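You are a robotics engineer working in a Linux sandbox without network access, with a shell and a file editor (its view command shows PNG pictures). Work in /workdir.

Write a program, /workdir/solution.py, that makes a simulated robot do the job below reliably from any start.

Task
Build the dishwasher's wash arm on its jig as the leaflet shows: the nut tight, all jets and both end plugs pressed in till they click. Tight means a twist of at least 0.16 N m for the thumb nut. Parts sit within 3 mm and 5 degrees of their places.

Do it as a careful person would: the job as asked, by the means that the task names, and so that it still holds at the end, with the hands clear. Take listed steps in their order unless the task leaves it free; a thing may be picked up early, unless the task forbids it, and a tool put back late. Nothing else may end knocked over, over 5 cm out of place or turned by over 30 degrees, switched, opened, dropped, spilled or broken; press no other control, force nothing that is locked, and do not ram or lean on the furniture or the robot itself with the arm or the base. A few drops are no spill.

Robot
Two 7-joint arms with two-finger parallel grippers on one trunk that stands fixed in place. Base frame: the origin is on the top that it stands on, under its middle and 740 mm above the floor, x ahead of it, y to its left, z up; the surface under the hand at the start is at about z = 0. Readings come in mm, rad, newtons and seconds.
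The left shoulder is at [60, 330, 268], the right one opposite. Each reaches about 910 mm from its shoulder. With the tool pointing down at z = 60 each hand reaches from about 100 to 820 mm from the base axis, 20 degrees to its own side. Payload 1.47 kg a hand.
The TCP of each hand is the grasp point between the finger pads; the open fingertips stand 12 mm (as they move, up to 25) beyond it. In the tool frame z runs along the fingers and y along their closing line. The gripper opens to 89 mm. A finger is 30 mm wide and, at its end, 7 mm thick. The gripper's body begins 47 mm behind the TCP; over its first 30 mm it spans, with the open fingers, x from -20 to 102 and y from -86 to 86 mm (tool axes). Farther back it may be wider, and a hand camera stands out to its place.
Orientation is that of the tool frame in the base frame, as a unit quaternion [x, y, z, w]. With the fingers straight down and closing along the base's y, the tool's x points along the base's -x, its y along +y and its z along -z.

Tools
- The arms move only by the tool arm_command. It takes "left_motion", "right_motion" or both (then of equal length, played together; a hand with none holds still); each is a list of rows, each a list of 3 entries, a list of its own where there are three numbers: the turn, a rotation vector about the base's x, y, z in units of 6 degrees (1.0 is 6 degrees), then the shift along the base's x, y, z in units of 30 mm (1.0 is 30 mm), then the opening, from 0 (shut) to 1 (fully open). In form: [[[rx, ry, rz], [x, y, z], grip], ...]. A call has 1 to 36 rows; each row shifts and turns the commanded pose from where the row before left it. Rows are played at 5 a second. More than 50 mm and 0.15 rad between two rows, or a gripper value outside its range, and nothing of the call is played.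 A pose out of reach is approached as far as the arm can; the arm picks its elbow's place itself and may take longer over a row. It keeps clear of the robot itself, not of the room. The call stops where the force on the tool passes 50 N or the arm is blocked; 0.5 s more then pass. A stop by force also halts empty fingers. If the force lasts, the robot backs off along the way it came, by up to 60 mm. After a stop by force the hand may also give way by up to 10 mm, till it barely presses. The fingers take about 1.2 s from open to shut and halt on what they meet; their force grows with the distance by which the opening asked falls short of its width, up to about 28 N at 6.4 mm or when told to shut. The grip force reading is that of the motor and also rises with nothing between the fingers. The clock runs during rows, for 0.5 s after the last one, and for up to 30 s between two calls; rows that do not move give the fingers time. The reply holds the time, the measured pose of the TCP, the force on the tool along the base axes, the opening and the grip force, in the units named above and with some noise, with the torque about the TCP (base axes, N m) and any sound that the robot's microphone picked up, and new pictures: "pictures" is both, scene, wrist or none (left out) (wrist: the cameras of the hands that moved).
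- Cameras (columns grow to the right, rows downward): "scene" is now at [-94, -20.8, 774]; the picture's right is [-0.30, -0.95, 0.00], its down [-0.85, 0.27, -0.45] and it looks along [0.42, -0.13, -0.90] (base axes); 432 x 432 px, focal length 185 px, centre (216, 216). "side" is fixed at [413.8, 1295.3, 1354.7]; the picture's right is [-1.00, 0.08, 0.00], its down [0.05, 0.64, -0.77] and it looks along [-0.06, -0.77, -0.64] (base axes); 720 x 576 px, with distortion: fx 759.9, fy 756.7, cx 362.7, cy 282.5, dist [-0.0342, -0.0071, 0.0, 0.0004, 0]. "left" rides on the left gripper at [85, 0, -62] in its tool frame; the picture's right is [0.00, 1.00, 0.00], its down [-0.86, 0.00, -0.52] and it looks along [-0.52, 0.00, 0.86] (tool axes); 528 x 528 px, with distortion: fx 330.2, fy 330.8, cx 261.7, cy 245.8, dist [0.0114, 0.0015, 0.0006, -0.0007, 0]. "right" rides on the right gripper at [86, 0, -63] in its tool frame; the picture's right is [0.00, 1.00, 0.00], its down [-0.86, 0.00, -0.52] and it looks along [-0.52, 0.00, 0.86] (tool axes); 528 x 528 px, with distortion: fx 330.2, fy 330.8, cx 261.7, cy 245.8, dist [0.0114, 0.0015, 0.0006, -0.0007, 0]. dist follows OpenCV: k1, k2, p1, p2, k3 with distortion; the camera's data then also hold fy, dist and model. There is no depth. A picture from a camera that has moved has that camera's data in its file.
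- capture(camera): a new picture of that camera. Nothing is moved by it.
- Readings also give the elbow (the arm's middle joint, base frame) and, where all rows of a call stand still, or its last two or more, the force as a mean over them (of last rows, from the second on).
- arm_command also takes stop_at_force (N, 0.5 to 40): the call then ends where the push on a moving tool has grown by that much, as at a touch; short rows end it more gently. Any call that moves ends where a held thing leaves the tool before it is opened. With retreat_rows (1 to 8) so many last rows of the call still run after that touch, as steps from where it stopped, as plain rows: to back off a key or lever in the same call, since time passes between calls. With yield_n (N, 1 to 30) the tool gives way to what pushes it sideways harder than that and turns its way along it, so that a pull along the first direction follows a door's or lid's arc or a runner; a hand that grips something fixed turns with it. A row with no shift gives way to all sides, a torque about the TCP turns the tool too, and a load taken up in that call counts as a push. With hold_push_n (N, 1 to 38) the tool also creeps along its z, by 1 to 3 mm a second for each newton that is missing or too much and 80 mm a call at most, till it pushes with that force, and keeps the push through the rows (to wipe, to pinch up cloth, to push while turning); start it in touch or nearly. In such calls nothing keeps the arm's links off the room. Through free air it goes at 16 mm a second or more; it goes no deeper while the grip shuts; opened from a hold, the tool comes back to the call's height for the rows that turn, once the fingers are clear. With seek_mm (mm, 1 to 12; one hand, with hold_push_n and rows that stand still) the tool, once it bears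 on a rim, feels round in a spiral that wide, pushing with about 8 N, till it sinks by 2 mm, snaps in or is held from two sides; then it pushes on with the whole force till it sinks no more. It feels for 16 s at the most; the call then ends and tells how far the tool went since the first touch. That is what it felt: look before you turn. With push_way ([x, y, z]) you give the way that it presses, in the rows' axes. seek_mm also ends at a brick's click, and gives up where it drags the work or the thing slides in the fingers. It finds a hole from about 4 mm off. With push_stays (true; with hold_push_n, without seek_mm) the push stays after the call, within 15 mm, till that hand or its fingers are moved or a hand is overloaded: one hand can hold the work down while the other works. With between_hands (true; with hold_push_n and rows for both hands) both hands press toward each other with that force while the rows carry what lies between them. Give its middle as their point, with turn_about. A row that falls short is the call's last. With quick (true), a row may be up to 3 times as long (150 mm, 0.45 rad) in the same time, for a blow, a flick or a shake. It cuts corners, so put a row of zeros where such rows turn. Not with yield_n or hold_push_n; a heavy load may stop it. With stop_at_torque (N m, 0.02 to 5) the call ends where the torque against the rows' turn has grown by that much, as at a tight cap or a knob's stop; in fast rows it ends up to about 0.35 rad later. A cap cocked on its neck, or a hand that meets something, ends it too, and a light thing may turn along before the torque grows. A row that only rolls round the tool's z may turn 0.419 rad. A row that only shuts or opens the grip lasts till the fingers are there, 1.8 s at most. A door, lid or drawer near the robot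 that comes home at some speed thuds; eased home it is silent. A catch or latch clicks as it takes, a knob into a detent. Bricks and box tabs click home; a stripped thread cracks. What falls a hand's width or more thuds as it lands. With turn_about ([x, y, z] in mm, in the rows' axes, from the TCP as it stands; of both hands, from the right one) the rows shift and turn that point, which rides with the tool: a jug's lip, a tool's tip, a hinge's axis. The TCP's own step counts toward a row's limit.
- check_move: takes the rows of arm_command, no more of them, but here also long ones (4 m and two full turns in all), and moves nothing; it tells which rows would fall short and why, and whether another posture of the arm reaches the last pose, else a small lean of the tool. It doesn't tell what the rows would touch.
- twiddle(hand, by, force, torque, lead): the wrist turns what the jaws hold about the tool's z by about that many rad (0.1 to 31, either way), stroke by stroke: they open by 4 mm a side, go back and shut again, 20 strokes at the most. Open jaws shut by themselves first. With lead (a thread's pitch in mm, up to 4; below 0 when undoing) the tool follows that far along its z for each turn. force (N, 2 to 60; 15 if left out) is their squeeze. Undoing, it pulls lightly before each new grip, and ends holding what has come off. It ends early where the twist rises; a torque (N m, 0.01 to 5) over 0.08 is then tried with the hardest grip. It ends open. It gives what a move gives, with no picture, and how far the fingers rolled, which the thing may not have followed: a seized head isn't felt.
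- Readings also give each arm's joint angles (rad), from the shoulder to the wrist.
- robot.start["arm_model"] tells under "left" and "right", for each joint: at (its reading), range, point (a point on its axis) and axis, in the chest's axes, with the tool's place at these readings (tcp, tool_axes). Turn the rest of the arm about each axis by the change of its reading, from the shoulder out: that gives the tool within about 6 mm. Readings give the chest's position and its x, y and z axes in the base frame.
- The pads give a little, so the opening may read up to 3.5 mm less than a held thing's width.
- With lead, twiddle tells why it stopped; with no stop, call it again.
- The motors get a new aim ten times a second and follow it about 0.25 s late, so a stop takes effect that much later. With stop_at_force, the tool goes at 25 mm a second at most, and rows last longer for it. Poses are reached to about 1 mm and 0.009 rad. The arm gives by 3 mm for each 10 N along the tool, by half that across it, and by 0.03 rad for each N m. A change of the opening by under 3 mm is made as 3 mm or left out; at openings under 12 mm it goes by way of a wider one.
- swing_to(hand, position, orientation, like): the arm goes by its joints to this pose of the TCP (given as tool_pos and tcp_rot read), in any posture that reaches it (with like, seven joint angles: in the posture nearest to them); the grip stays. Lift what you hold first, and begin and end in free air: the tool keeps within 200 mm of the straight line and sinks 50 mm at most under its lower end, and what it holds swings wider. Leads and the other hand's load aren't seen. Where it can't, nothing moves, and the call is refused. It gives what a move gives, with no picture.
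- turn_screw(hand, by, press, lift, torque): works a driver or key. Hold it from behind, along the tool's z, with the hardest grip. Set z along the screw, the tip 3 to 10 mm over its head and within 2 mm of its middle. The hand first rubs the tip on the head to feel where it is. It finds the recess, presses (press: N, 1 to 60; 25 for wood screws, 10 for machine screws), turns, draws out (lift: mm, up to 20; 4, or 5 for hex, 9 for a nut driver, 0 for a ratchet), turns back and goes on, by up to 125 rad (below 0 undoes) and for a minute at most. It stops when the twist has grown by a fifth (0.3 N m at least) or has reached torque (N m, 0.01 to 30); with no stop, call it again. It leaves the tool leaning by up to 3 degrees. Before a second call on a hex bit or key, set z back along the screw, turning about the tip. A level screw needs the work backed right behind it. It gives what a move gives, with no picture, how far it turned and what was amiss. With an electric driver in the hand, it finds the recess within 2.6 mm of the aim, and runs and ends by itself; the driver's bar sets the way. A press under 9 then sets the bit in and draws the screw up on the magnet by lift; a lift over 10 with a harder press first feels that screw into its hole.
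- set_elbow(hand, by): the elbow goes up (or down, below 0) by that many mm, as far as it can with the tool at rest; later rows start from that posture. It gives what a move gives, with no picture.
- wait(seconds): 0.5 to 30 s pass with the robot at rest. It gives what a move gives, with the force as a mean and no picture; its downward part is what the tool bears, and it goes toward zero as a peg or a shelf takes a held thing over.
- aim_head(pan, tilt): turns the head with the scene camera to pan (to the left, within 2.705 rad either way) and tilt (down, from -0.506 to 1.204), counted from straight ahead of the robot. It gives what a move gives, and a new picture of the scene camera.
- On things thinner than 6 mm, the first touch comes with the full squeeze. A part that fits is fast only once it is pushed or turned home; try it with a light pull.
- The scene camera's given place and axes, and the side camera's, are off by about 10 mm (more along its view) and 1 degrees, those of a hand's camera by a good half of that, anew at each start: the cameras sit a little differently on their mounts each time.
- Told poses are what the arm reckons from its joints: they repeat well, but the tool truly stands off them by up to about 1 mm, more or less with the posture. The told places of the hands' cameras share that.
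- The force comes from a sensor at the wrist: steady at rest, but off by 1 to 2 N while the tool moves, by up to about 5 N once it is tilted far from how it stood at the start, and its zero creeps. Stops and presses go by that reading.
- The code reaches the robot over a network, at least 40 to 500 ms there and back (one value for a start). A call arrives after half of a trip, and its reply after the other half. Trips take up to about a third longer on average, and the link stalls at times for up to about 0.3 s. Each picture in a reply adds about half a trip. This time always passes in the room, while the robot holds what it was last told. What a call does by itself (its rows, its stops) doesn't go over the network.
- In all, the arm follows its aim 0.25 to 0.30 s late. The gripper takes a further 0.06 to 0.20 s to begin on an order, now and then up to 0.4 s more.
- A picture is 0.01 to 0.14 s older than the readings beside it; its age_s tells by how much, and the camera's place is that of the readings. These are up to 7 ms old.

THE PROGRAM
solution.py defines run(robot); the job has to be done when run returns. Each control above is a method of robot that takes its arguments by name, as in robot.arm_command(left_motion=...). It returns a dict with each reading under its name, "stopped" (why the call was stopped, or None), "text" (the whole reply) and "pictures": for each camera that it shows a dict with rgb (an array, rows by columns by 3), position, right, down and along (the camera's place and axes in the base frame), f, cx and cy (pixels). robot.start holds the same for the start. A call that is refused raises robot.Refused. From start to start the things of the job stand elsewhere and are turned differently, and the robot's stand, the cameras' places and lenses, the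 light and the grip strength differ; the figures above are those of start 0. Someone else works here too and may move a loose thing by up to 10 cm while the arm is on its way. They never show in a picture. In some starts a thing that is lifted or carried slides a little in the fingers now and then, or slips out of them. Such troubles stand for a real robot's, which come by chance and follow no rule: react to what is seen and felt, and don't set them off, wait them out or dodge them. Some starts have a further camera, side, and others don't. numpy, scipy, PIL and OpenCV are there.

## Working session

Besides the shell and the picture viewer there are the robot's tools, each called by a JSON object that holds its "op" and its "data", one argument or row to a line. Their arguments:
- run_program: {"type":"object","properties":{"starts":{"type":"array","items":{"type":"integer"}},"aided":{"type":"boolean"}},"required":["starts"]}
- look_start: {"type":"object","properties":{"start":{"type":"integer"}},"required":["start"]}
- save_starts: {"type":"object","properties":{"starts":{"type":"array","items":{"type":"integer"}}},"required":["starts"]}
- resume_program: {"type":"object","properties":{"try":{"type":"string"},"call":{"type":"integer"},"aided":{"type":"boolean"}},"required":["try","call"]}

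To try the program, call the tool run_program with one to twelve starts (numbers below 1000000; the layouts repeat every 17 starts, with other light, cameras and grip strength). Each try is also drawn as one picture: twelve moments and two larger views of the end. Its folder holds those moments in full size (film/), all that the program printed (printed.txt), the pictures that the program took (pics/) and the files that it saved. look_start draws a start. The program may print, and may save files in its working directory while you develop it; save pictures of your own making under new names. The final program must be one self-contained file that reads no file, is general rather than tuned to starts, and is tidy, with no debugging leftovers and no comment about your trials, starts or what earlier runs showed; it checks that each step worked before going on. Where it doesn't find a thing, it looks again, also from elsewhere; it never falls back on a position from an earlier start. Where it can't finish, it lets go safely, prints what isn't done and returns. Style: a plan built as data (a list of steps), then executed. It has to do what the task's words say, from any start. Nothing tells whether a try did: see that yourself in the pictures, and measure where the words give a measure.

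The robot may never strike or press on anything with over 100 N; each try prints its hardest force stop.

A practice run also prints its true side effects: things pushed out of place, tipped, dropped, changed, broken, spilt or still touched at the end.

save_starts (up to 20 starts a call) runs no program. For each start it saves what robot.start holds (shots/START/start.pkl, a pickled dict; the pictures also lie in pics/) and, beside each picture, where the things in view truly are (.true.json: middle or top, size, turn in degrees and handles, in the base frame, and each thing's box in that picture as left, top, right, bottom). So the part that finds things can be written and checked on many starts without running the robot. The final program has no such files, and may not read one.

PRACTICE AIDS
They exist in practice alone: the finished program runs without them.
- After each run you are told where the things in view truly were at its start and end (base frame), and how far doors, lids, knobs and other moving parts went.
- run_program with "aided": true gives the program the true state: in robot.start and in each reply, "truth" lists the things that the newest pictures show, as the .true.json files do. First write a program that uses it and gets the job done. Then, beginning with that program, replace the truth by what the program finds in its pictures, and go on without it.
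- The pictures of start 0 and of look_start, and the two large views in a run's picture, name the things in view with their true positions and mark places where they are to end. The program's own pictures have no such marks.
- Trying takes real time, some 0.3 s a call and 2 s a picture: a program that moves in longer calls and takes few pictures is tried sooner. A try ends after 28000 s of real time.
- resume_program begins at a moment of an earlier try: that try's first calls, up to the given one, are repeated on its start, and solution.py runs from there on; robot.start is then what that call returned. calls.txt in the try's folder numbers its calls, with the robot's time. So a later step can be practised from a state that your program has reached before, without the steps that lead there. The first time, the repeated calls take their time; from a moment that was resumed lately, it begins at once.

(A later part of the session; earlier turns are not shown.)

```bash
cd /workdir && ls && wc -l dev/p*.py && cat mk.sh && cat dev/p1.py
```

```text
dev
dev_bak7
drops.sh
lc.sh
lg.sh
mk.sh
mont.py
pics
pv.py
pv2.py
runs
shots
solution.py
start0
summ.py
v
  308 dev/p1.py
  227 dev/p2.py
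  492 dev/p3.py
  829 dev/p4.py
   10 dev/pecks.py
 1866 total
#!/bin/sh
# ./mk.sh [extra dev files]  -> solution.py ; ./mk.sh final -> without the development wrapper
cd /workdir
if [ "$1" = final ]; then cat dev/p1.py dev/p2.py dev/p3.py dev/p4.py > solution.py
else cat dev/p1.py dev/p2.py dev/p3.py dev/p4.py dev/dbg.py "$@" > solution.py; fi
python3 -c "import runpy; runpy.run_path('solution.py')" && wc -l solution.py
"""Builds the dishwasher's wash arm on its jig, as the leaflet shows.

The job is the list PLAN at the end of this file. Everything is found with the two hand
cameras, which are first calibrated on the holes of the wash arm. Lengths are in mm and angles
in degrees, in the robot's base frame unless said otherwise.
"""
import itertools
from contextlib import suppress
from dataclasses import dataclass, field

import cv2
import numpy as np
from scipy.ndimage import binary_fill_holes, map_coordinates
from scipy.optimize import least_squares
from scipy.spatial.transform import Rotation

# ------------------------------------------------------------------------------------ geometry

UP = np.array([0.0, 0.0, 1.0])
TOOL_DOWN = np.diag([-1.0, 1.0, -1.0])


def unit(v):
    return np.asarray(v, float) / np.linalg.norm(v, axis=-1, keepdims=True)


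def wrap(angle):
    return (angle + 180) % 360 - 180


def bearing(v):
    return np.degrees(np.arctan2(v[1], v[0]))


def heading(angle):
    return np.array([np.cos(np.radians(angle)), np.sin(np.radians(angle)), 0.0])


def corner_angle(a, b, opposite):
    """The angle between the sides a and b of a triangle."""
    return np.degrees(np.arccos(np.clip((a * a + b * b - opposite * opposite) / (2 * a * b), -1, 1)))


def turn(rotvec):
    return Rotation.from_rotvec(np.radians(rotvec)).as_matrix()


def turn_onto(a, b):
    """The smallest rotation that takes direction a to direction b."""
    axis = np.cross(a, b)
    size = np.linalg.norm(axis)
    if size < 1e-9:
        return np.eye(3) if np.dot(a, b) > 0 else turn(180 * unit(np.cross(a, [0.6, 0.8, 0.01])))
    return turn(axis / size * np.degrees(np.arctan2(size, np.dot(a, b))))


def attitude(yaw, pitch=0.0, roll=0.0):
    """A tool orientation. At yaw 0 the camera looks along +x; pitch swings the fingers that way."""
    return Rotation.from_euler("ZYX", [yaw, -pitch, roll], degrees=True).as_matrix() @ TOOL_DOWN


def angles(R):
    """The yaw, pitch and roll of a tool orientation."""
    return Rotation.from_matrix(R @ TOOL_DOWN).as_euler("ZYX", degrees=True) * [1, -1, 1]


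class Pose:
    """A position p and a rotation matrix R. Calling it carries points out of its frame."""

    def __init__(self, p=(0, 0, 0), R=np.eye(3)):
        self.p, self.R = np.array(p, float), np.array(R, float)

    def __call__(self, points):
        return np.asarray(points, float) @ self.R.T + self.p

    def __mul__(self, other):
        return Pose(self(other.p), self.R @ other.R)

    def inverse(self):
        return Pose(-self.R.T @ self.p, self.R.T)

    def shifted(self, shift):
        return Pose(self.p + shift, self.R)

    def at_height(self, z):
        return Pose([*self.p[:2], z], self.R)

    def toward(self, other, share):
        swing = Rotation.from_matrix(other.R @ self.R.T).as_rotvec(degrees=True)
        return Pose(self.p + share * (other.p - self.p), turn(share * swing) @ self.R)

    def error_to(self, other):
        swing = Rotation.from_matrix(other.R @ self.R.T).magnitude()
        return np.linalg.norm(other.p - self.p), np.degrees(swing)

    @property
    def axis(self):
        return self.R[:, 2]

    @property
    def stance(self):
        """The tilt of its axis to the nearest quarter turn: 0 is upright, 180 is upside down."""
        return 90 * round(np.degrees(np.arccos(np.clip(self.axis[2], -1, 1))) / 90)

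    @property
    def lying(self):
        return self.stance == 90


def flat_pose(x, y, z, yaw):
    return Pose([x, y, z], turn(yaw * UP))


def disc(radius, z=0.0):
    """Points round a level circle."""
    around = np.linspace(0, 2 * np.pi, 32, endpoint=False)
    return np.column_stack([radius * np.cos(around), radius * np.sin(around), np.full(32, float(z))])


def corners(low, high):
    return np.array(list(itertools.product(*zip(low, high))), float)


def box_points(low, high, spacing):
    """Points all over the faces of a box."""
    ticks = [np.linspace(a, b, int(abs(b - a) / spacing) + 2) for a, b in zip(low, high)]
    grid = np.stack(np.meshgrid(*ticks), -1).reshape(-1, 3)
    return grid[(np.isclose(grid, low) | np.isclose(grid, high)).any(1)]


class Solid:
    """An obstacle: a box between two corners in a frame, widened in x and y by a radius."""

    def __init__(self, frame, low, high, radius=0.0):
        self.local = frame.inverse()
        self.middle, self.half = np.add(low, high) / 2, np.abs(np.subtract(high, low)) / 2
        self.radius = radius
        rim = disc(radius)[::2] if radius else np.zeros((1, 3))
        self.hull = frame(np.unique(box_points(low, high, 80), axis=0)[:, None] + rim).reshape(-1, 3)
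        self.low, self.high = self.hull.min(0), self.hull.max(0)

    def distance(self, points):
        q = np.abs(self.local(points) - self.middle) - self.half
        side = (np.linalg.norm(np.maximum(q[:, :2], 0), axis=1)
                + np.minimum(q[:, :2].max(1), 0) - self.radius)
        return (np.hypot(np.maximum(side, 0), np.maximum(q[:, 2], 0))
                + np.minimum(np.maximum(side, q[:, 2]), 0))


def post(frame, radius, bottom, top):
    return Solid(frame, (0, 0, bottom), (0, 0, top), radius)


def clearance(points, solids, enough=25.0):
    """The least distance from the points to the solids, up to `enough`."""
    points = points[np.argsort(points[:, 2])]
    lows, highs = np.minimum.accumulate(points), np.maximum.accumulate(points)
    for solid in solids:
        last = points[:, 2].searchsorted(solid.high[2] + enough) - 1
        if last >= 0 and max(*(lows[last] - solid.high), *(solid.low - highs[last])) < enough:
            enough = min(enough, solid.distance(points[:last + 1]).min())
    return enough


# ----------------------------------------------------------------------------------- the things

@dataclass(frozen=True)
class Kind:
    """A turned part. Its frame has z along its axis and the origin on the face that bears."""
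    name: str
    colour: str
    radius: float
    height: float
    top_radius: float
    taper: float = 0.0
    stem_radius: float = 0.0
    stem: float = 0.0

    def pieces(self):
        """The corners of its convex pieces."""
        head = [(self.radius, 0), (self.radius, self.height - self.taper),
                (self.top_radius, self.height)]
        stem = [(self.stem_radius, -self.stem), (self.stem_radius, 0)]
        return [np.concatenate([disc(r, z) for r, z in profile])
                for profile in ([head, stem] if self.stem else [head])]

    @property
    def middle(self):
        return (self.height - self.stem) / 2 * UP


RING = Kind("bearing ring", "brown", 15.4, 9, 15.4)
NUT = Kind("thumb nut", "green", 17.0, 18, 17.0)
BLUE_JET = Kind("blue jet", "blue", 8.5, 16, 4.5, 4, 4.2, 10)
ORANGE_JET = Kind("orange jet", "orange", 10.5, 16, 6.5, 4, 5.8, 10)
PLUG = Kind("end plug", "black", 10.4, 21, 8.9, 1.5, 5.6, 12)
WASH_ARM = Kind("wash arm", "steel", 27, 24, 27)
JETS = (BLUE_JET, ORANGE_JET)

# The wash arm and the jig have their long side along their y.
ARM_END = 190.0
ARM_HOLES = {0: 6.3, 42: 4.6, -42: 4.6, 77: 4.6, -77: 4.6, 112: 4.6, -112: 4.6,
             152: 6.3, -152: 6.3}
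ARM_WIDTHS = ((70, 27), (110, 23), (ARM_END, 19))
PLATE_TOP, COLLAR_TOP, COLLAR_RADIUS = 10.0, 30.0, 19.0
SPINDLE_SHOULDER, SPINDLE_TOP = 71.5, 84.0
ARM_SEAT = COLLAR_TOP + RING.height
ARM_TOP = ARM_SEAT + WASH_ARM.height
NUT_SEAT = ARM_TOP + RING.height
TRAY_TOP, TRAY_RIM = 16.0, 24.0
HOLED_LEVELS = (TRAY_TOP, ARM_TOP)


@dataclass(eq=False)
class Part:
    """A part that is "loose", "fitted" or "lost"; a lost one keeps the pose where it was last."""
    kind: Kind
    pose: Pose = None
    state: str = "lost"
    failed_grasps: list = field(default_factory=list)
    pressed_home: int = 0

    @property
    def middle(self):
        return self.pose(self.kind.middle)

    @property
    def upset(self):
        """Whether it must be turned over before it can be fitted."""
        return self.pose.stance != (90 if self.kind is PLUG else 0)

    @property
    def askew(self):
        """Whether it is the wash arm, lying flat neither on the work top nor on the jig."""
        height = min(abs(self.pose.p[2] - level) for level in (0, ARM_SEAT))
        return self.kind is WASH_ARM and (height > 2 or self.pose.axis[2] < 0.9995)

    def is_at(self, seat, across, along):
        x, y, z = seat.inverse()(self.pose.p)
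        return np.hypot(x, y) < across and abs(z) < along and abs(self.pose.axis @ seat.axis) > 0.9

    def solids(self):
        kind = self.kind
        if kind is WASH_ARM:
            return [Solid(self.pose, (-w, -y, 0), (w, y, kind.height)) for y, w in ARM_WIDTHS]
        return [post(self.pose, kind.radius, 0, kind.height),
                post(self.pose, kind.stem_radius, -kind.stem, 0)]

    def points(self):
        """Points on its surface, in its own frame."""
        if self.kind is WASH_ARM:
            return np.concatenate([box_points((-w, -y, 0), (w, y, self.kind.height), 12)
                                   for y, w in ARM_WIDTHS])
        return np.concatenate(self.kind.pieces())[::2]


def jig_solids(jig):
    solids = [Solid(jig, (-40, -160, 0), (40, 160, PLATE_TOP)), post(jig, COLLAR_RADIUS, 0, COLLAR_TOP),
              post(jig, 6, 0, SPINDLE_TOP)]
    for end in (-1, 1):
        solids.append(Solid(jig, (-25, 125 * end, 0), (25, 145 * end, ARM_SEAT)))
        solids += [Solid(jig, (17 * s, 125 * end, 0), (25 * s, 145 * end, 56)) for s in (-1, 1)]
    return solids


def wall_solid(jig):
    """The work top ends at a wall, beyond the jets' tray."""
    return Solid(jig, (-700, -600, 0), (700, -465, 900))


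def leaflet_solids(foot):
    """The leaflet on its stand; `foot` is the middle of its lower edge, with x pointing back."""
    sheet = foot * Pose(R=turn([0, 27, 0]))
    return [Solid(sheet, (0, -215, 0), (25, 215, 300)), Solid(foot, (135, -215, 0), (200, 215, 265)),
            Solid(foot, (70, -215, 0), (200, 215, 120))]


SHOULDERS = {"left": np.array([60.0, 330.0, 0.0]), "right": np.array([60.0, -330.0, 0.0])}
WORK_TOP = Solid(Pose(), (-300, -900, -80), (1100, 900, 0))
ROBOT_SOLIDS = [Solid(Pose(), (-60, -29, 0), (80, 29, 102)), post(Pose(), 57, 0, 20),
                Solid(Pose(), (-150, -30, 0), (30, 30, 750)),
                *(post(Pose(p), 66, 0, 330) for p in SHOULDERS.values())]


def fingertip(opening):
    """How far the fingertips stand beyond the TCP."""
    return np.interp(opening, [0, 18, 31, 44, 62, 89], [24.3, 25.3, 25.1, 23.8, 20.6, 12.4])


def finger_boxes(opening):
    """The corners of the boxes that make up both fingers, in the tool frame."""
    h, tip = opening / 2, fingertip(opening)
    finger = [(15, h + 7, tip - 14, tip), (15, h + 12, tip - 38, tip - 14),
              (15, h + 20, tip - 52, tip - 38), (17, h + 33, tip - 60, tip - 52),
              (17, h + 43, tip - 67, tip - 60), (20, min(h + 52, 86), tip - 95, tip - 67)]
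    return [((-x, side * h, z0), (x, side * y, z1)) for x, y, z0, z1 in finger for side in (-1, 1)]


HAND_POINTS = np.concatenate([box_points(low, high, 11) for low, high in (
    ((-20, -52, -77), (37, 52, -47)), ((-38, -52, -170), (38, 52, -77)),
    ((-58, -25, -115), (-38, 25, -78)), ((70, -15, -75), (104, 15, -55)),
    ((38, -16, -125), (70, 16, -75)), ((70, -15, -102), (116, 15, -75)), ((-48, -48, -300), (48, 48, -170)))])


def gripper_points(opening):
    return np.concatenate([HAND_POINTS] + [box_points(*box, 7) for box in finger_boxes(opening)])
```

```bash
cd /workdir && cat dev/p2.py
```

```text
# --------------------------------------------------------------------------------------- motion

FULL_OPENING = 88.8
REACH = 730.0
SHOULDER_HEIGHT, UPPER_ARM, FOREARM, WRIST_OFFSET, WRIST_TO_TCP = 268.0, 298.0, 351.0, 76.0, 247.0
UPPER_ARM_KINK, FOREARM_KINK = 10.2, 12.7
GIVE = np.array([0.15, 0.15, 0.3])
PRESS_FORCE = 33.0
CAMERA, LINE_OF_SIGHT = np.array([85.0, 0.0, -62.0]), unit([-0.52, 0.0, 0.86])


class Trouble(Exception):
    """Something did not go as planned; the step may be tried again."""


class DeadEnd(Trouble):
    """Trouble that another try would not mend."""


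def viewpoint(point, distance, yaw, pitch):
    """The tool pose from which the hand's camera looks at a point."""
    R = attitude(yaw, pitch)
    return Pose(point - R @ (CAMERA + distance * LINE_OF_SIGHT), R)


class Hand:
    """One arm with its gripper. Moves are reckoned from the measured pose and then checked."""

    def __init__(self, robot, side, readings):
        self.robot, self.side, self.readings = robot, side, readings
        self.shoulder, self.outward = SHOULDERS[side], np.sign(SHOULDERS[side][1])
        self.opening = FULL_OPENING
        self.mount = np.zeros(6)
        self.part = None
        self.hold = None
        self.clicked = False
        self.rest_force = np.zeros(3)

    def reading(self, name):
        return np.array(self.readings[f"{self.side}_{name}"], float)

    @property
    def pose(self):
        return Pose(self.reading("tool_pos"), Rotation.from_quat(self.reading("tcp_rot")).as_matrix())

    @property
    def width(self):
        return float(self.reading("gripper_width"))

    def twist(self, pose):
        """The wrist's turn in a pose, from 0 at one end of its travel to 360 at the other."""
        return (angles(pose.R)[0] - bearing(pose.p - self.shoulder)) % 360

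    def span(self, point):
        return np.linalg.norm((point - self.shoulder)[:2])

    def posture(self, pose):
        """The joint angles, elbow and wrist with which the arm reaches a pose without leaning sideways.

        The angles are those of the right arm; on the left one, every other joint counts the other way.
        """
        shoulder = self.shoulder + SHOULDER_HEIGHT * UP
        flange = pose.p - WRIST_TO_TCP * pose.axis - shoulder
        forearm = turn_onto(UP, heading(bearing(flange)))
        for _ in range(3):
            wrist = flange - WRIST_OFFSET * unit(np.cross(pose.axis, np.cross(forearm[:, 2], pose.axis)))
            reach = np.linalg.norm(wrist)
            slope = np.degrees(np.arccos(wrist[2] / reach))
            lean = slope - corner_angle(UPPER_ARM, reach, FOREARM)
            dip = slope + corner_angle(FOREARM, reach, UPPER_ARM) + FOREARM_KINK
            forearm = Rotation.from_euler("ZY", [bearing(wrist), dip], degrees=True).as_matrix()
        swivel, bend, roll = Rotation.from_matrix(forearm.T @ pose.R).as_euler("ZYZ", degrees=True)
        elbow = UPPER_ARM * turn(lean * forearm[:, 1]) @ UP
        lean -= UPPER_ARM_KINK
        return np.array([bearing(wrist), lean, 0, dip - lean, swivel, bend, wrap(roll + 180)]), shoulder + elbow, shoulder + wrist

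    def strain(self, pose):
        """Positive where the elbow would lean back into the room, or the arm fold up, or the wrist flip."""
        (swing, lean, _, fold, swivel, bend, _), _, _ = self.posture(pose)
        most_lean = np.interp(swing * self.outward, [10, 30], [37, 52])
        return 5 * max(-lean - most_lean, fold - 177, 2 * (15 - bend), abs(swivel) - 120)

    def forearm(self, pose):
        return np.linspace(*self.posture(pose)[1:], 8)

    @property
    def elbow_out(self):
        """How far the elbow sticks out sideways while it is not ahead of the shoulder."""
        x, y, _ = self.reading("elbow") - self.shoulder
        return y * self.outward - max(x, 0)

    def order(self, control, **arguments):
        try:
            reply = getattr(self.robot, control)(**arguments)
        except self.robot.Refused as refusal:
            raise Trouble(f"the robot refused: {refusal}") from refusal
        self.readings.update(reply)
        self.clicked |= "snap" in reply["text"]
        if self.part and "left the tool" in (reply["stopped"] or ""):
            raise Trouble(f"the {self.part_with('lost').kind.name} slipped out")
        return reply

    def part_with(self, state):
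        """Notes that the held part is no longer held, and returns it."""
        part, self.part = self.part, None
        part.pose, part.state = self.pose * self.hold, state
        return part

    def play(self, rows, **options):
        for first in range(0, len(rows), 36):
            reply = self.order("arm_command", **{f"{self.side}_motion": rows[first:first + 36]},
                               **options)
            if reply["stopped"]:
                break
        return reply

    def row(self, shift=(0, 0, 0), swing=(0, 0, 0)):
        return [[float(a) / 6 for a in swing], [float(a) / 30 for a in shift],
                self.opening / FULL_OPENING]

    def rows(self, poses):
        rows = []
        for a, b in zip([self.pose] + poses, poses):
            rows.append(self.row(b.p - a.p, Rotation.from_matrix(b.R @ a.R.T).as_rotvec(degrees=True)))
        return rows

    def path(self, corners, step=45.0, unwind=True):
        """Poses through the corners. With `unwind` the wrist turns the way that its travel allows."""
        poses, here = [], self.pose
        wrist = np.degrees(self.reading("joint angles")[6]) * self.outward
        twist = wrist + 180 + wrap(self.twist(here) - wrist - 180)
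        for there in corners:
            change = wrap(self.twist(there) - twist)
            if unwind and not -8 < twist + change < 368:
                change = self.twist(there) - twist
            sweep = wrap(bearing(there.p - self.shoulder) - bearing(here.p - self.shoulder))
            start, end = angles(here.R), angles(there.R)
            end[0] = start[0] + change + sweep
            count = int(max(np.linalg.norm(there.p - here.p) / step,
                            np.linalg.norm(end - start) / 8)) + 1
            poses += [Pose(here.p + (there.p - here.p) * k, attitude(*(start + (end - start) * k)))
                      for k in np.arange(1, count + 1) / count]
            here, twist = there, twist + change
        return poses

    def can_follow(self, poses):
        rows = self.rows(poses[:-1][::len(poses) // 34 + 1] + poses[-1:])
        try:
            return "fall short" not in self.robot.check_move(**{f"{self.side}_motion": rows})["text"]
        except self.robot.Refused:
            return False

    def follow(self, poses):
        """Moves through some poses. If it is stopped, it backs off along them."""
        way = [self.pose] + poses
        stopped = self.play(self.rows(poses) + [self.row()])["stopped"]
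        if stopped:
            reached = np.argmin([sum(self.pose.error_to(pose)) for pose in way])
            self.play(self.rows(self.path(way[reached::-1][:3], 20, unwind=False)))
            raise Trouble(f"the {self.side} hand was stopped: {stopped}")

    def go(self, goal, within=2.5):
        """Moves straight to a pose in free air and corrects until it is there."""
        for _ in range(5):
            distance, swing = self.pose.error_to(goal)
            if distance <= within and swing <= 0.7 * within:
                return
            self.follow(self.path([goal if distance > 3 else self.pose.toward(goal, 0.65)], unwind=False))
        distance, swing = self.pose.error_to(goal)
        if distance > within + 2 or swing > 2.5:
            raise Trouble(f"the {self.side} hand did not reach its goal")

    def straighten(self):
        """Brings the elbow back over the line from shoulder to hand, clear of the room."""
        here, mirror = self.pose, -self.outward
        like = np.radians(self.posture(here)[0]) * [mirror, 1, mirror, 1, mirror, 1, mirror]
        change = np.abs(like - self.reading("joint angles"))
        if change[2] > 0.3 and (change.max() < 1.2 or here.p[2] > 250):
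            with suppress(Trouble):
                self.order("swing_to", hand=self.side, position=here.p.tolist(), like=like.tolist(),
                           orientation=Rotation.from_matrix(here.R).as_quat().tolist())

    def shift(self, shift, step=45.0, **options):
        count = int(np.linalg.norm(shift) / step) + 1
        return self.play([self.row(np.asarray(shift) / count)] * count + [self.row()], **options)

    def feel(self, shift, force=5.0, step=4.0):
        """Moves slowly out of free air until it touches. Returns whether it did."""
        self.clicked, self.rest_force = False, self.reading("contact_force")
        return bool(self.shift(shift, step, stop_at_force=force)["stopped"])

    def press(self, goal, way, rim=np.inf):
        """Pushes toward a pose in growing steps, straight and without side load, until it clicks.

        Gives up early if it is held up farther off than `rim`. Returns how far short it stays.
        """
        give = goal.R @ np.diag(GIVE) @ goal.R.T
        for _ in range(14):
            force, gap = self.reading("contact_force") - self.rest_force, (goal.p - self.pose.p) @ way
            push = -force @ way
            if self.clicked or gap < -6 or push > (12 if gap > rim else PRESS_FORCE):
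                break
            swing = Rotation.from_matrix(goal.R @ self.pose.R.T).as_rotvec(degrees=True)
            step = give @ (min(12, PRESS_FORCE + 4 - push) * way + 0.7 * (force + push * way))
            if self.play([self.row(step, 0.7 * swing)])["stopped"]:
                break
        self.shift(give @ (self.reading("contact_force") - self.rest_force))
        return gap

    def seek(self, way, force, radius):
        """Feels round for a hole while it pushes along a way."""
        self.play([self.row()] * 3, hold_push_n=force, seek_mm=radius, push_way=way.tolist())

    def jaws(self, opening):
        self.opening = float(np.clip(opening, 0, FULL_OPENING))
        self.play([self.row()] * 3)

    def look(self):
        picture = self.robot.capture(camera=self.side)["pictures"][self.side]
        return View(picture, self.pose, self.width, self.mount)

    def body(self):
        """Points on the hand and on what it holds, in the tool frame."""
        points = gripper_points(self.width if self.part else self.opening)
        return np.concatenate([points, self.hold(self.part.points())]) if self.part else points
```

```bash
cd /workdir && cat dev/p3.py
```

```text
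# --------------------------------------------------------------------------------------- vision

def brush(radius):
    return cv2.getStructuringElement(cv2.MORPH_ELLIPSE, (2 * radius + 1, 2 * radius + 1))


class View:
    """A picture from a hand's camera, balanced so that the work top is white."""

    def __init__(self, picture, tool, width, mount):
        u, _, vt = np.linalg.svd(np.array([picture[k] for k in ("right", "down", "along")]).T)
        self.told, self.tool = Pose(picture["position"], u @ vt), tool
        self.focal = np.array([picture["f"], picture.get("fy", picture["f"])])
        self.centre = np.array([picture["cx"], picture["cy"]]) - 0.5
        self.lens = np.array(picture.get("dist", np.zeros(5)), float)
        rgb = cv2.GaussianBlur(picture["rgb"].astype(np.float32), (0, 0), 0.8)
        grey = rgb.mean(2)
        low, high = np.percentile(grey, [60, 90])
        rgb /= np.median(rgb[(grey >= low) & (grey <= high)], 0)
        red, green, blue = np.moveaxis(rgb, 2, 0)
        self.light = rgb.mean(2)
        self.warmth = (red - blue) / (3 * self.light + 0.15)
        self.greenness = (green - (red + blue) / 2) / (3 * self.light + 0.15)
        self.ground = cv2.morphologyEx(self.light, cv2.MORPH_CLOSE, np.ones((71, 71), np.uint8))
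        boxes = finger_boxes(width) + [((-20, -52, -70), (37, 52, -47))]
        self.gripper = [tool(corners(*box)) for box in boxes]
        self.remount(mount)

    def remount(self, mount):
        """Corrects the camera's told place by a shift and a turn in its own axes."""
        self.camera = self.told * Pose(mount[:3], turn(mount[3:6]))
        self.local = self.camera.inverse()
        self.calibrated = mount.any()

    @property
    def fingers(self):
        return self.paint(self.gripper, 4 if self.calibrated else 16)

    def distort(self, flat):
        k1, k2, p1, p2, k3 = self.lens
        x, y = np.clip(flat[..., 0], -1.2, 1.2), np.clip(flat[..., 1], -1.2, 1.2)
        r = x * x + y * y
        radial = r * (k1 + r * (k2 + r * k3))
        return np.stack([x * radial + 2 * p1 * x * y + p2 * (r + 2 * x * x),
                         y * radial + p1 * (r + 2 * y * y) + 2 * p2 * x * y], -1)

    def project(self, points):
        q = self.local(points)
        flat = q[..., :2] / np.maximum(q[..., 2:], 5)
        return (flat + self.distort(flat)) * self.focal + self.centre

    def on_level(self, pixels, z):
        """Where the rays through the pixels meet a level plane."""
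        flat = seen = (np.asarray(pixels, float) - self.centre) / self.focal
        for _ in range(4):
            flat = seen - self.distort(flat)
        ray = np.concatenate([flat, np.ones_like(flat[..., :1])], -1) @ self.camera.R.T
        return self.camera.p + ray * (z - self.camera.p[2]) / np.minimum(ray[..., 2:], -0.05)

    def area(self, pixels, middle, z):
        """The area that a patch of pixels covers on a level plane."""
        spot, right, down = self.on_level(middle + [[0, 0], [1, 0], [0, 1]], z)
        return pixels.sum() * np.linalg.norm(np.cross(right - spot, down - spot))

    def paint(self, pieces, grow=0):
        """The pixels that convex pieces cover."""
        mask = np.zeros(self.light.shape, np.uint8)
        for piece in pieces:
            ahead = piece[self.local(piece)[:, 2] > 5]
            if len(ahead):
                hull = cv2.convexHull(np.round(self.project(ahead) * 4).astype(np.int32))
                cv2.fillConvexPoly(mask, hull, 1, shift=2)
        return cv2.dilate(mask, brush(grow)) > 0

    def shows(self, pixels, hidden):
        """Which of the pixels lie in the picture and are not hidden."""
        limit = np.array(hidden.shape[::-1]) - 4
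        column, row = np.clip(np.round(pixels), 0, limit).astype(int).T
        return ((pixels > 3) & (pixels < limit)).all(-1) & ~hidden[row, column]

    def evidence(self, colour):
        """An image that is positive on things of this colour."""
        if colour == "black":
            coloured = np.maximum(np.abs(self.warmth) - 0.075, self.greenness - 0.065)
            return 0.41 - self.light / np.maximum(self.ground, 0.7) - 20 * np.maximum(coloured, 0)
        return {"blue": np.minimum(-self.warmth - 0.135, 0.2 - 4 * self.greenness),
                "orange": self.warmth - 0.2, "brown": self.warmth - 0.075,
                "green": self.greenness - 0.065}[colour]


def blobs(mask, smallest):
    """The box (left, top, width, height), middle and pixels of each patch in a mask."""
    _, labels, stats, middles = cv2.connectedComponentsWithStats(mask.astype(np.uint8))
    return [(stats[k, :4], middles[k], labels == k)
            for k in range(1, len(stats)) if stats[k, 4] >= smallest]


def outline(view, pieces, pose):
    """Points of a model that lie on its outline in a view, with the outward normals there."""
    flats = [view.project(pose(piece)).astype(np.float32) for piece in pieces]
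    hulls = [cv2.convexHull(flat, returnPoints=False)[:, 0] for flat in flats]
    anchors, normals = [], []
    for piece, flat, hull in zip(pieces, flats, hulls):
        others = [f[h] for f, h in zip(flats, hulls) if f is not flat]
        for a, b in zip(hull, np.roll(hull, -1)):
            edge = flat[b] - flat[a]
            normal = np.array([edge[1], -edge[0]]) / (np.linalg.norm(edge) + 1e-6)
            normal *= np.sign(normal @ (flat[a] - flat.mean(0)))
            count = min(int(np.linalg.norm(edge) / 3) + 1, 30)
            for k in (np.arange(count) + 0.5) / count:
                pixel = tuple(map(float, flat[a] + k * edge))
                if all(cv2.pointPolygonTest(other, pixel, True) < -1.5 for other in others):
                    anchors.append(piece[a] + k * (piece[b] - piece[a]))
                    normals.append(normal)
    return np.reshape(anchors, (-1, 3)), np.reshape(normals, (-1, 2))


def visible_outline(view, pieces, pose, hidden):
    """The points of an outline that can be seen, their pixels and normals, and the count of all points."""
    anchors, normals = outline(view, pieces, pose)
    pixels = view.project(pose(anchors))
    seen = view.shows(pixels + 2 * normals, hidden) & view.shows(pixels - 2 * normals, hidden)
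    return anchors[seen], pixels[seen], normals[seen], len(anchors)


def sample(image, pixels):
    return map_coordinates(image, [pixels[..., 1], pixels[..., 0]], order=1, mode="nearest")


def steepest_fall(image, pixels, normals, reach):
    """Along each normal, the nearby point where the image falls most steeply."""
    steps = np.arange(-reach - 1, reach + 1.01, 0.25)
    values = sample(image, pixels[:, None] + steps[None, :, None] * normals[:, None])
    fall = values[:, :-8] - values[:, 8:]
    peak = np.maximum(fall - 0.7 * fall.max(1, keepdims=True), 0) + 1e-9
    peak *= np.abs(np.arange(fall.shape[1]) - fall.argmax(1)[:, None]) <= 5
    return pixels + normals * (peak @ steps[4:-4] / peak.sum(1))[:, None]


def fit_outline(sights, pieces, pose_of, start, reaches=(4, 2, 2), spread=30.0):
    """Fits a model to the edges in some views.

    Each sight is a view, an image that is high inside the model, and the pixels to ignore.
    `pose_of` gives the model's pose for some values, which begin at `start` and are expected
    within `spread` of zero. Returns the values and the share of the outline that agrees.
    """
    values, agreement = np.array(start, float), 0.0
    for reach in reaches:
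        marks, total = [], 0
        for view, image, hidden in sights:
            anchors, pixels, normals, count = visible_outline(view, pieces, pose_of(values), hidden)
            total += count
            if len(anchors) >= 6:
                marks.append((view, anchors, normals, steepest_fall(image, pixels, normals, reach)))
        if not marks:
            return values, 0.0

        def misfit(x):
            pose, blur = pose_of(x[:-1]), x[-1]
            return np.concatenate([((view.project(pose(anchors)) - edges) * normals).sum(1) + blur
                                   for view, anchors, normals, edges in marks] + [x[:-1] / spread, x[-1:]])

        result = least_squares(misfit, [*values, 0], loss="cauchy", f_scale=0.8, max_nfev=25)
        values = result.x[:-1]
        agreement = (np.abs(result.fun[:-len(result.x)]) < 1.0).sum() / total
    return values, agreement


def sight_hole(view, pose, radius):
    """The true middle of a dark hole that is expected in the xy plane of a pose, or None."""
    values, agreement = fit_outline([(view, -view.light, view.fingers)], [disc(radius)],
                                    lambda x: pose * Pose([*x, 0]), [0, 0], (3, 2))
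    return pose([*values, 0]) if agreement > 0.7 else None


# The wash arm is known by its row of holes.

def hole_pose(arm, y):
    return arm * Pose([0, y, WASH_ARM.height])


def find_hole_row(view, top, near=None, askew=False):
    """Looks for the row of holes at about a height. Returns the pose of its middle and the spot of each hole seen."""
    least_area, least_fill, stretch, warps = 30, 0.55, 0.06 if view.calibrated else 0.18, [0]
    if askew:
        least_area, least_fill, stretch, warps = 15, 0.35, 0.25, np.linspace(-0.2, 0.2, 9)
    spots = []
    for (_, _, width, height), middle, pixels in blobs((view.light < 0.55 * view.ground) & ~view.fingers, 15):
        if least_area < view.area(pixels, middle, top) < 230 and pixels.sum() > least_fill * width * height:
            spots.append(view.on_level(middle, top))
    spots, rows = np.reshape(sorted(spots, key=lambda spot: spot[1]), (-1, 3)), np.array(sorted(ARM_HOLES))
    row, seen, best = None, {}, 3.4 if near else 6.0
    for (a, b), (first, last) in itertools.product(itertools.combinations(spots, 2), itertools.combinations(rows, 2)):
        misfit, shares = abs(np.linalg.norm(b - a) / (last - first) - 1), (rows - first) / (last - first)
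        for warp in warps if last - first >= 100 and misfit < stretch else ():
            holes = a + np.outer(shares * (1 + warp) / (1 + warp * shares), b - a)
            gaps = np.linalg.norm(holes[:, None] - spots, axis=2)
            score = np.maximum(1 - (gaps.min(1) / 4) ** 2, 0).sum() - misfit
            stray = np.linalg.norm((holes[4] - near.p)[:2]) if near else 0
            if score > best and stray < (20 if view.calibrated else 30):
                sign = -1 if near and near.R[:, 1] @ (b - a) < 0 else 1
                row, best = flat_pose(*holes[4], bearing(sign * (b - a)) - 90), score
                seen = {sign * y: spots[gap.argmin()] for y, gap in zip(rows, gaps) if gap.min() < 4}
    return row, seen


def find_wash_arm(view, level, near=None):
    """Looks for the wash arm lying flat at a level. Returns its pose and the pixel of each hole seen."""
    row, spots = find_hole_row(view, level + WASH_ARM.height, near)
    middles = {y: sight_hole(view, Pose(spot), ARM_HOLES[y]) for y, spot in spots.items()}
    seen = {y: view.project(middle) for y, middle in middles.items() if middle is not None}
    return (row.at_height(level), seen) if len(seen) >= 3 else (None, {})


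def find_wash_arm_askew(view):
    """The pose of the wash arm if it leans on something or stands on its edge, or None."""
    row, spots = find_hole_row(view, 40, askew=True)
    if len(spots) < 7:
        return None

    def pose_of(x):
        return row * Pose(x[:3], turn([x[3], 0, x[4]]))

    def holes_seen(face):
        return sum(sight_hole(view, face * Pose([0, y, 0]), ARM_HOLES[y]) is not None for y in spots)

    holes, pixels = [[0, y, 0] for y in spots], view.project(list(spots.values()))
    fit = least_squares(lambda x: (view.project(pose_of(x)(holes)) - pixels).ravel(), np.zeros(5))
    face = pose_of(fit.x)
    if abs(face.p[2] - WASH_ARM.radius) < 3:
        sideways = 90 * np.sign(face.inverse()(view.camera.p)[0])
        face = max(face, face * Pose(R=turn([0, sideways, 0])), key=holes_seen)
    return face * Pose(-WASH_ARM.height * UP) if np.abs(fit.fun).max() < 1.5 else None


def adjust(sightings, arm, mount, free_mount):
    """Fits the wash arm's pose, and the camera's mount if it is free, to the holes seen.

    Returns the pose, the mount and the typical misfit in pixels.
    """
    def unpack(x):
        return (flat_pose(*(arm.p + x[:3]), bearing(arm.R[:, 0]) + x[3]),
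                x[4:] if free_mount else mount)

    def misfit(x):
        pose, mounted = unpack(x)
        parts = [x[2:3] * (1.5 if free_mount else 20), x[4:7] / 30, x[7:] / 3]
        for view, seen in sightings:
            view.remount(mounted)
            holes = pose([[0, y, WASH_ARM.height] for y in seen])
            parts.append((view.project(holes) - list(seen.values())).ravel())
        return np.concatenate(parts)

    start = np.concatenate([np.zeros(4), mount if free_mount else []])
    best = least_squares(misfit, start, loss="soft_l1", f_scale=0.5).x
    return *unpack(best), np.percentile(np.abs(misfit(best)), 75)


# The jig is a dark plate with a bright collar in its middle.

JIG_PIECES = [corners((-40, -160, 0), (40, 160, PLATE_TOP))] + [
    corners((-25, 125 * end, 0), (25, 145 * end, 56)) for end in (-1, 1)]
SPINDLE_PIECES = [np.concatenate([disc(radius, bottom), disc(radius, top)]) for radius, bottom, top
                  in ((COLLAR_RADIUS, COLLAR_TOP - 0.5, COLLAR_TOP), (7, COLLAR_TOP, SPINDLE_TOP))]


def find_jig(views, around):
    """The jig's pose from several views of the place around a point, or None."""
    step, ticks = 2.0, np.arange(-400, 401, 2.0)
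    grid = np.stack(np.meshgrid(around[0] + ticks, around[1] + ticks, [PLATE_TOP]), -1)[:, :, 0]
    votes, count = np.zeros(grid.shape[:2], np.float32), np.zeros(grid.shape[:2], np.float32)
    for view in views:
        pixels = view.project(grid.reshape(-1, 3))
        seen = view.shows(pixels, view.fingers).reshape(votes.shape)
        light = sample(view.light, pixels).reshape(votes.shape)
        votes += seen * np.where(light < 0.42, 1, -1)
        count += seen
    votes /= np.maximum(count, 1)
    offsets = np.stack(np.meshgrid(*[np.arange(-180, 181, step)] * 2, [0]), -1)[:, :, 0]
    found = []
    for yaw in range(-90, 90, 3):
        x, y, _ = np.abs(np.moveaxis(offsets @ turn(yaw * UP), 2, 0))
        plate = (x < 40) & (y < 160) & (np.hypot(x, y) > 28)
        pattern = (plate / plate.sum() - ((x < 54) & (y < 174) & ((x > 44) | (y > 164))) / 5000)
        _, score, _, (column, row) = cv2.minMaxLoc(cv2.filter2D(votes, -1, pattern.astype(np.float32)))
        found.append((score, flat_pose(*grid[row, column, :2], 0, yaw)))
    score, jig = max(found, key=lambda pair: pair[0])
    if score < 0.9:
        return None
    moved, _ = fit_outline([(view, -view.light, view.fingers) for view in views], JIG_PIECES[:1],
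                           lambda x: jig * flat_pose(x[0], x[1], 0, x[2]), [0, 0, 0], (8, 4, 2))
    jig = jig * flat_pose(moved[0], moved[1], 0, moved[2])
    sights = [(view, view.light, view.fingers | view.paint([jig(SPINDLE_PIECES[1])], 1)) for view in views]
    moved, agreement = fit_outline(sights, SPINDLE_PIECES[:1], lambda x: jig * Pose(x), [0, 0, 0])
    return jig * Pose(moved) if agreement > 0.3 else None


# The leaflet is known by its pictures of a blue and an orange jet, which stand side by side.

ICON_HEIGHT, ICON_GAP = 116.0, 79.5
BLUE_ICON = np.array([59.0, 135.0, 0.0])


def icons(view, colour):
    rim = np.pad(view.fingers[2:-2, 2:-2], 2, constant_values=True)
    return [view.on_level(middle, ICON_HEIGHT)
            for (_, _, width, height), middle, pixels in blobs(view.evidence(colour) > 0.03, 60)
            if pixels.sum() > 0.55 * width * height and not (pixels & rim).any()
            and 200 < view.area(pixels, middle, ICON_HEIGHT) < 600]


def find_leaflet(views, arm):
    """The pose of the middle of the lower edge of the leaflet behind the wash arm, or None."""
    found = []
    for view in views:
        for blue, orange in itertools.product(icons(view, "blue"), icons(view, "orange")):
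            yaw = wrap(bearing(blue - orange) - 90)
            foot = blue - turn(yaw * UP) @ BLUE_ICON
            behind_arm = foot[0] - arm.p[0] > 120 and abs(foot[1] - arm.p[1]) < 300
            if abs(np.linalg.norm(blue - orange) - ICON_GAP) < 9 and abs(yaw) < 35 and behind_arm:
                found.append([*foot[:2], 0, yaw])
    return flat_pose(*np.median(found, 0)) if found else None


# Small parts are known by their colour and outline.

def resting_poses(kind, level):
    """The ways in which a part can rest at a level, each with a handicap if it is unusual."""
    poses = [Pose((level + kind.stem) * UP)]
    if kind is not RING:
        poses.append(Pose((level + kind.height) * UP, turn([180, 0, 0])))
    if kind in JETS and level in HOLED_LEVELS:
        poses.append(Pose(level * UP))
    poses += [Pose((level + kind.radius) * UP, turn_onto(UP, heading(yaw)))
              for yaw in range(0, 180 if kind is RING else 360, 15)]
    return [(pose, 0.08 * (Part(kind, pose).upset and kind not in JETS)) for pose in poses]


def best_of_each_stance(ranked, count):
    """The first few of each stance from a list whose entries begin with a pose."""
    return [entry for stance in (0, 90, 180)
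            for entry in [entry for entry in ranked if entry[0].stance == stance][:count]]


def pieces_in_sight(kind, pose):
    """The pieces of a part, without the stem if that is down a hole."""
    in_hole = pose.stance == 0 and any(abs(pose.p[2] - level) < 3 for level in HOLED_LEVELS)
    return kind.pieces()[:1] if in_hole else kind.pieces()


class Scan:
    """The pixels of a view that have the colour of one kind of part.

    What lies on the `ignored` solids does not count; the `screens` may hide a part that is lower.
    """

    def __init__(self, view, kind, ignored, screens):
        self.view, self.kind, self.image = view, kind, view.evidence(kind.colour)
        self.blind = view.fingers | view.paint([s.hull for s in ignored], 2)
        mask = cv2.morphologyEx(np.uint8((self.image > 0) & ~self.blind), cv2.MORPH_OPEN, brush(1))
        self.mask = binary_fill_holes(mask) & ~self.blind
        self.cover = np.zeros(mask.shape, np.float32)
        for solid in sorted(screens, key=lambda solid: solid.high[2]):
            self.cover[view.paint([solid.hull], 2)] = solid.high[2]

    def hidden(self, height):
        """The pixels that tell nothing about a part whose middle is at a height."""
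        return self.blind | ((self.cover > height) & ~self.mask)

    def silhouette(self, pose, grow=0):
        return self.view.paint([pose(piece) for piece in pieces_in_sight(self.kind, pose)], grow)

    def size(self, point):
        """The part's radius in pixels, were it at a point."""
        return self.view.focal[0] * self.kind.radius / max(self.view.local(point)[2], 20)

    def match(self, pose):
        """How well the pixels agree with a part in a pose, and the share of it that can be seen."""
        middle = pose(self.kind.middle)
        pixel, size = self.view.project(middle), self.size(middle)
        if (pixel < size).any() or (pixel > np.array(self.mask.shape[::-1]) - size).any():
            return 0.0, 0.0
        model = self.silhouette(pose)
        shown = model & ~self.hidden(middle[2])
        around = cv2.circle(np.zeros(model.shape, np.uint8), tuple(map(int, pixel)), int(2.8 * size), 1, -1)
        either = shown | (self.mask & (around > 0))
        return (np.count_nonzero(shown & self.mask) / (np.count_nonzero(either) + 1),
                np.count_nonzero(shown) / (np.count_nonzero(model) + 1))

    def guesses(self, levels):
        """For each patch of a fitting size, the resting poses that cover it best."""
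        for (left, top, width, height), middle, pixels in blobs(self.mask, 50):
            size = self.size(self.view.on_level(middle, 10))
            too_warm = self.kind is RING and np.median(self.view.warmth[pixels]) > 0.3
            cut_off = pixels[[0, -1]].any() or pixels[:, [0, -1]].any()
            if too_warm or cut_off or not 1 < max(width, height) / size < 7:
                continue
            margin, play = int(3 * size) + 4, int(size) + 1
            window = np.s_[max(top - margin, 0):top + height + margin,
                           max(left - margin, 0):left + width + margin]
            trials = []
            for level in levels(lambda z: self.view.on_level(middle, z)):
                votes = np.pad(np.where(pixels, 1, np.where(self.hidden(level + 4), 0, -1))[window], play)
                for pose, handicap in resting_poses(self.kind, level):
                    centre = pose(self.kind.middle)
                    start = self.view.on_level(middle, centre[2])
                    model = self.silhouette(pose.shifted(start - centre))[window]
                    scores = cv2.matchTemplate(np.float32(votes), np.float32(model), cv2.TM_CCORR)
                    best = middle + cv2.minMaxLoc(scores)[3] - play
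                    trials.append((pose.shifted(self.view.on_level(best, centre[2]) - centre), handicap))
            yield from best_of_each_stance(sorted(trials, key=lambda trial: -self.match(trial[0])[0]), 3)

    def marking(self, pose):
        """Between -1 and 1: whether the face in sight looks right; 0 if that cannot be told.

        A jet has a dark nozzle on top, and the nut has a steel boss underneath.
        """
        view, top = self.view, pose * Pose(self.kind.height * UP)
        facing = unit(view.camera.p - top.p) @ pose.axis
        if self.match(pose)[1] < 0.7:
            return 0.0
        if self.kind in JETS and facing > 0.4:
            inner, outer, around = (sample(view.light, view.project(top(disc(r)))) for r in (0.5, 1.2, 3.3))
            return np.clip(10 * (0.87 - min(*inner, *outer) / np.percentile(around, 15)), -1, 1)
        if self.kind is NUT and abs(facing) > 0.3:
            face = top if facing > 0 else pose
            return np.mean(np.sign(facing * sample(self.image, view.project(face(disc(7))))))
        return 0.0


def joint_match(scans, pose):
    matches, shares = np.array([scan.match(pose) for scan in scans]).T
    return matches @ shares ** 2 / max(shares @ shares, 0.4)


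def refine(scans, rough):
    """Fits a resting pose to the edges in the scans.

    Returns it, and the share of its outline that is crisp, which tells a black part from its shadow.
    """
    kind = scans[0].kind
    pieces = pieces_in_sight(kind, rough)

    def pose_of(x):
        return Pose(rough.p + [x[0], x[1], 0], turn(x[2] * rough.lying * UP) @ rough.R)

    sights = [(scan.view, scan.image, scan.hidden(rough(kind.middle)[2]))
              for scan in scans if scan.match(rough)[1] > 0.3]
    pose = pose_of(fit_outline(sights, pieces, pose_of, [0, 0, 0])[0])
    crisp = []
    for view, image, hidden in sights:
        _, pixels, normals, _ = visible_outline(view, pieces, pose, hidden)
        near, far = (sample(image, pixels - k * normals) - sample(image, pixels + k * normals) for k in (1.5, 4.5))
        crisp += list(near > 0.5 * far + 0.02)
    return pose, np.mean(crisp or [0])


def find_parts(scans, levels, expected=()):
    """The parts that the scans agree on, as (match, pose), the best match first.

    `levels` tells the surfaces along a line of sight. Poses that are `expected` are preferred,
    and a single scan, which cannot tell heights, keeps to their heights.
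    """
    kind, found = scans[0].kind, []
    guesses = [(pose, -0.05) for pose in expected]
    for pose, handicap in itertools.chain(*(scan.guesses(levels) for scan in scans)):
        rises = [abs(pose.p[2] - other.p[2]) for other in expected
                 if np.linalg.norm(pose.p - other.p) < 25 and pose.axis @ other.axis > 0.85]
        if rises and min(rises) < 2:
            guesses.append((pose, -0.05))
        elif not rises or len(scans) > 1:
            guesses.append((pose, handicap))
    while guesses:
        rated = sorted(((pose, handicap, joint_match(scans, pose) - handicap) for pose, handicap in guesses),
                       key=lambda rating: -rating[2])
        leader, _, best = rated[0]
        if best < 0.5:
            break
        close = [r for r in rated if r[2] > best - 0.25 and np.linalg.norm(r[0].p - leader.p) < 30]
        rivals = []
        for rough, handicap, _ in best_of_each_stance(sorted(close, key=lambda r: r[0] not in expected), 3):
            pose, crisp = refine(scans, rough)
            details = 0.6 * crisp if kind is PLUG else 0.15 * np.mean([scan.marking(pose) for scan in scans])
            rivals.append((joint_match(scans, pose) + details - handicap, pose))
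        pose = max(rivals, key=lambda rival: rival[0])[1]
        found.append((joint_match(scans, pose), pose))
        for scan in scans:
            explained = scan.silhouette(pose, 3)
            scan.blind, scan.mask = scan.blind | explained, scan.mask & ~explained
        guesses = [(pose, handicap) for pose, handicap, score in rated[1:] if score > 0.3]
    return sorted(found, key=lambda pair: -pair[0])
```

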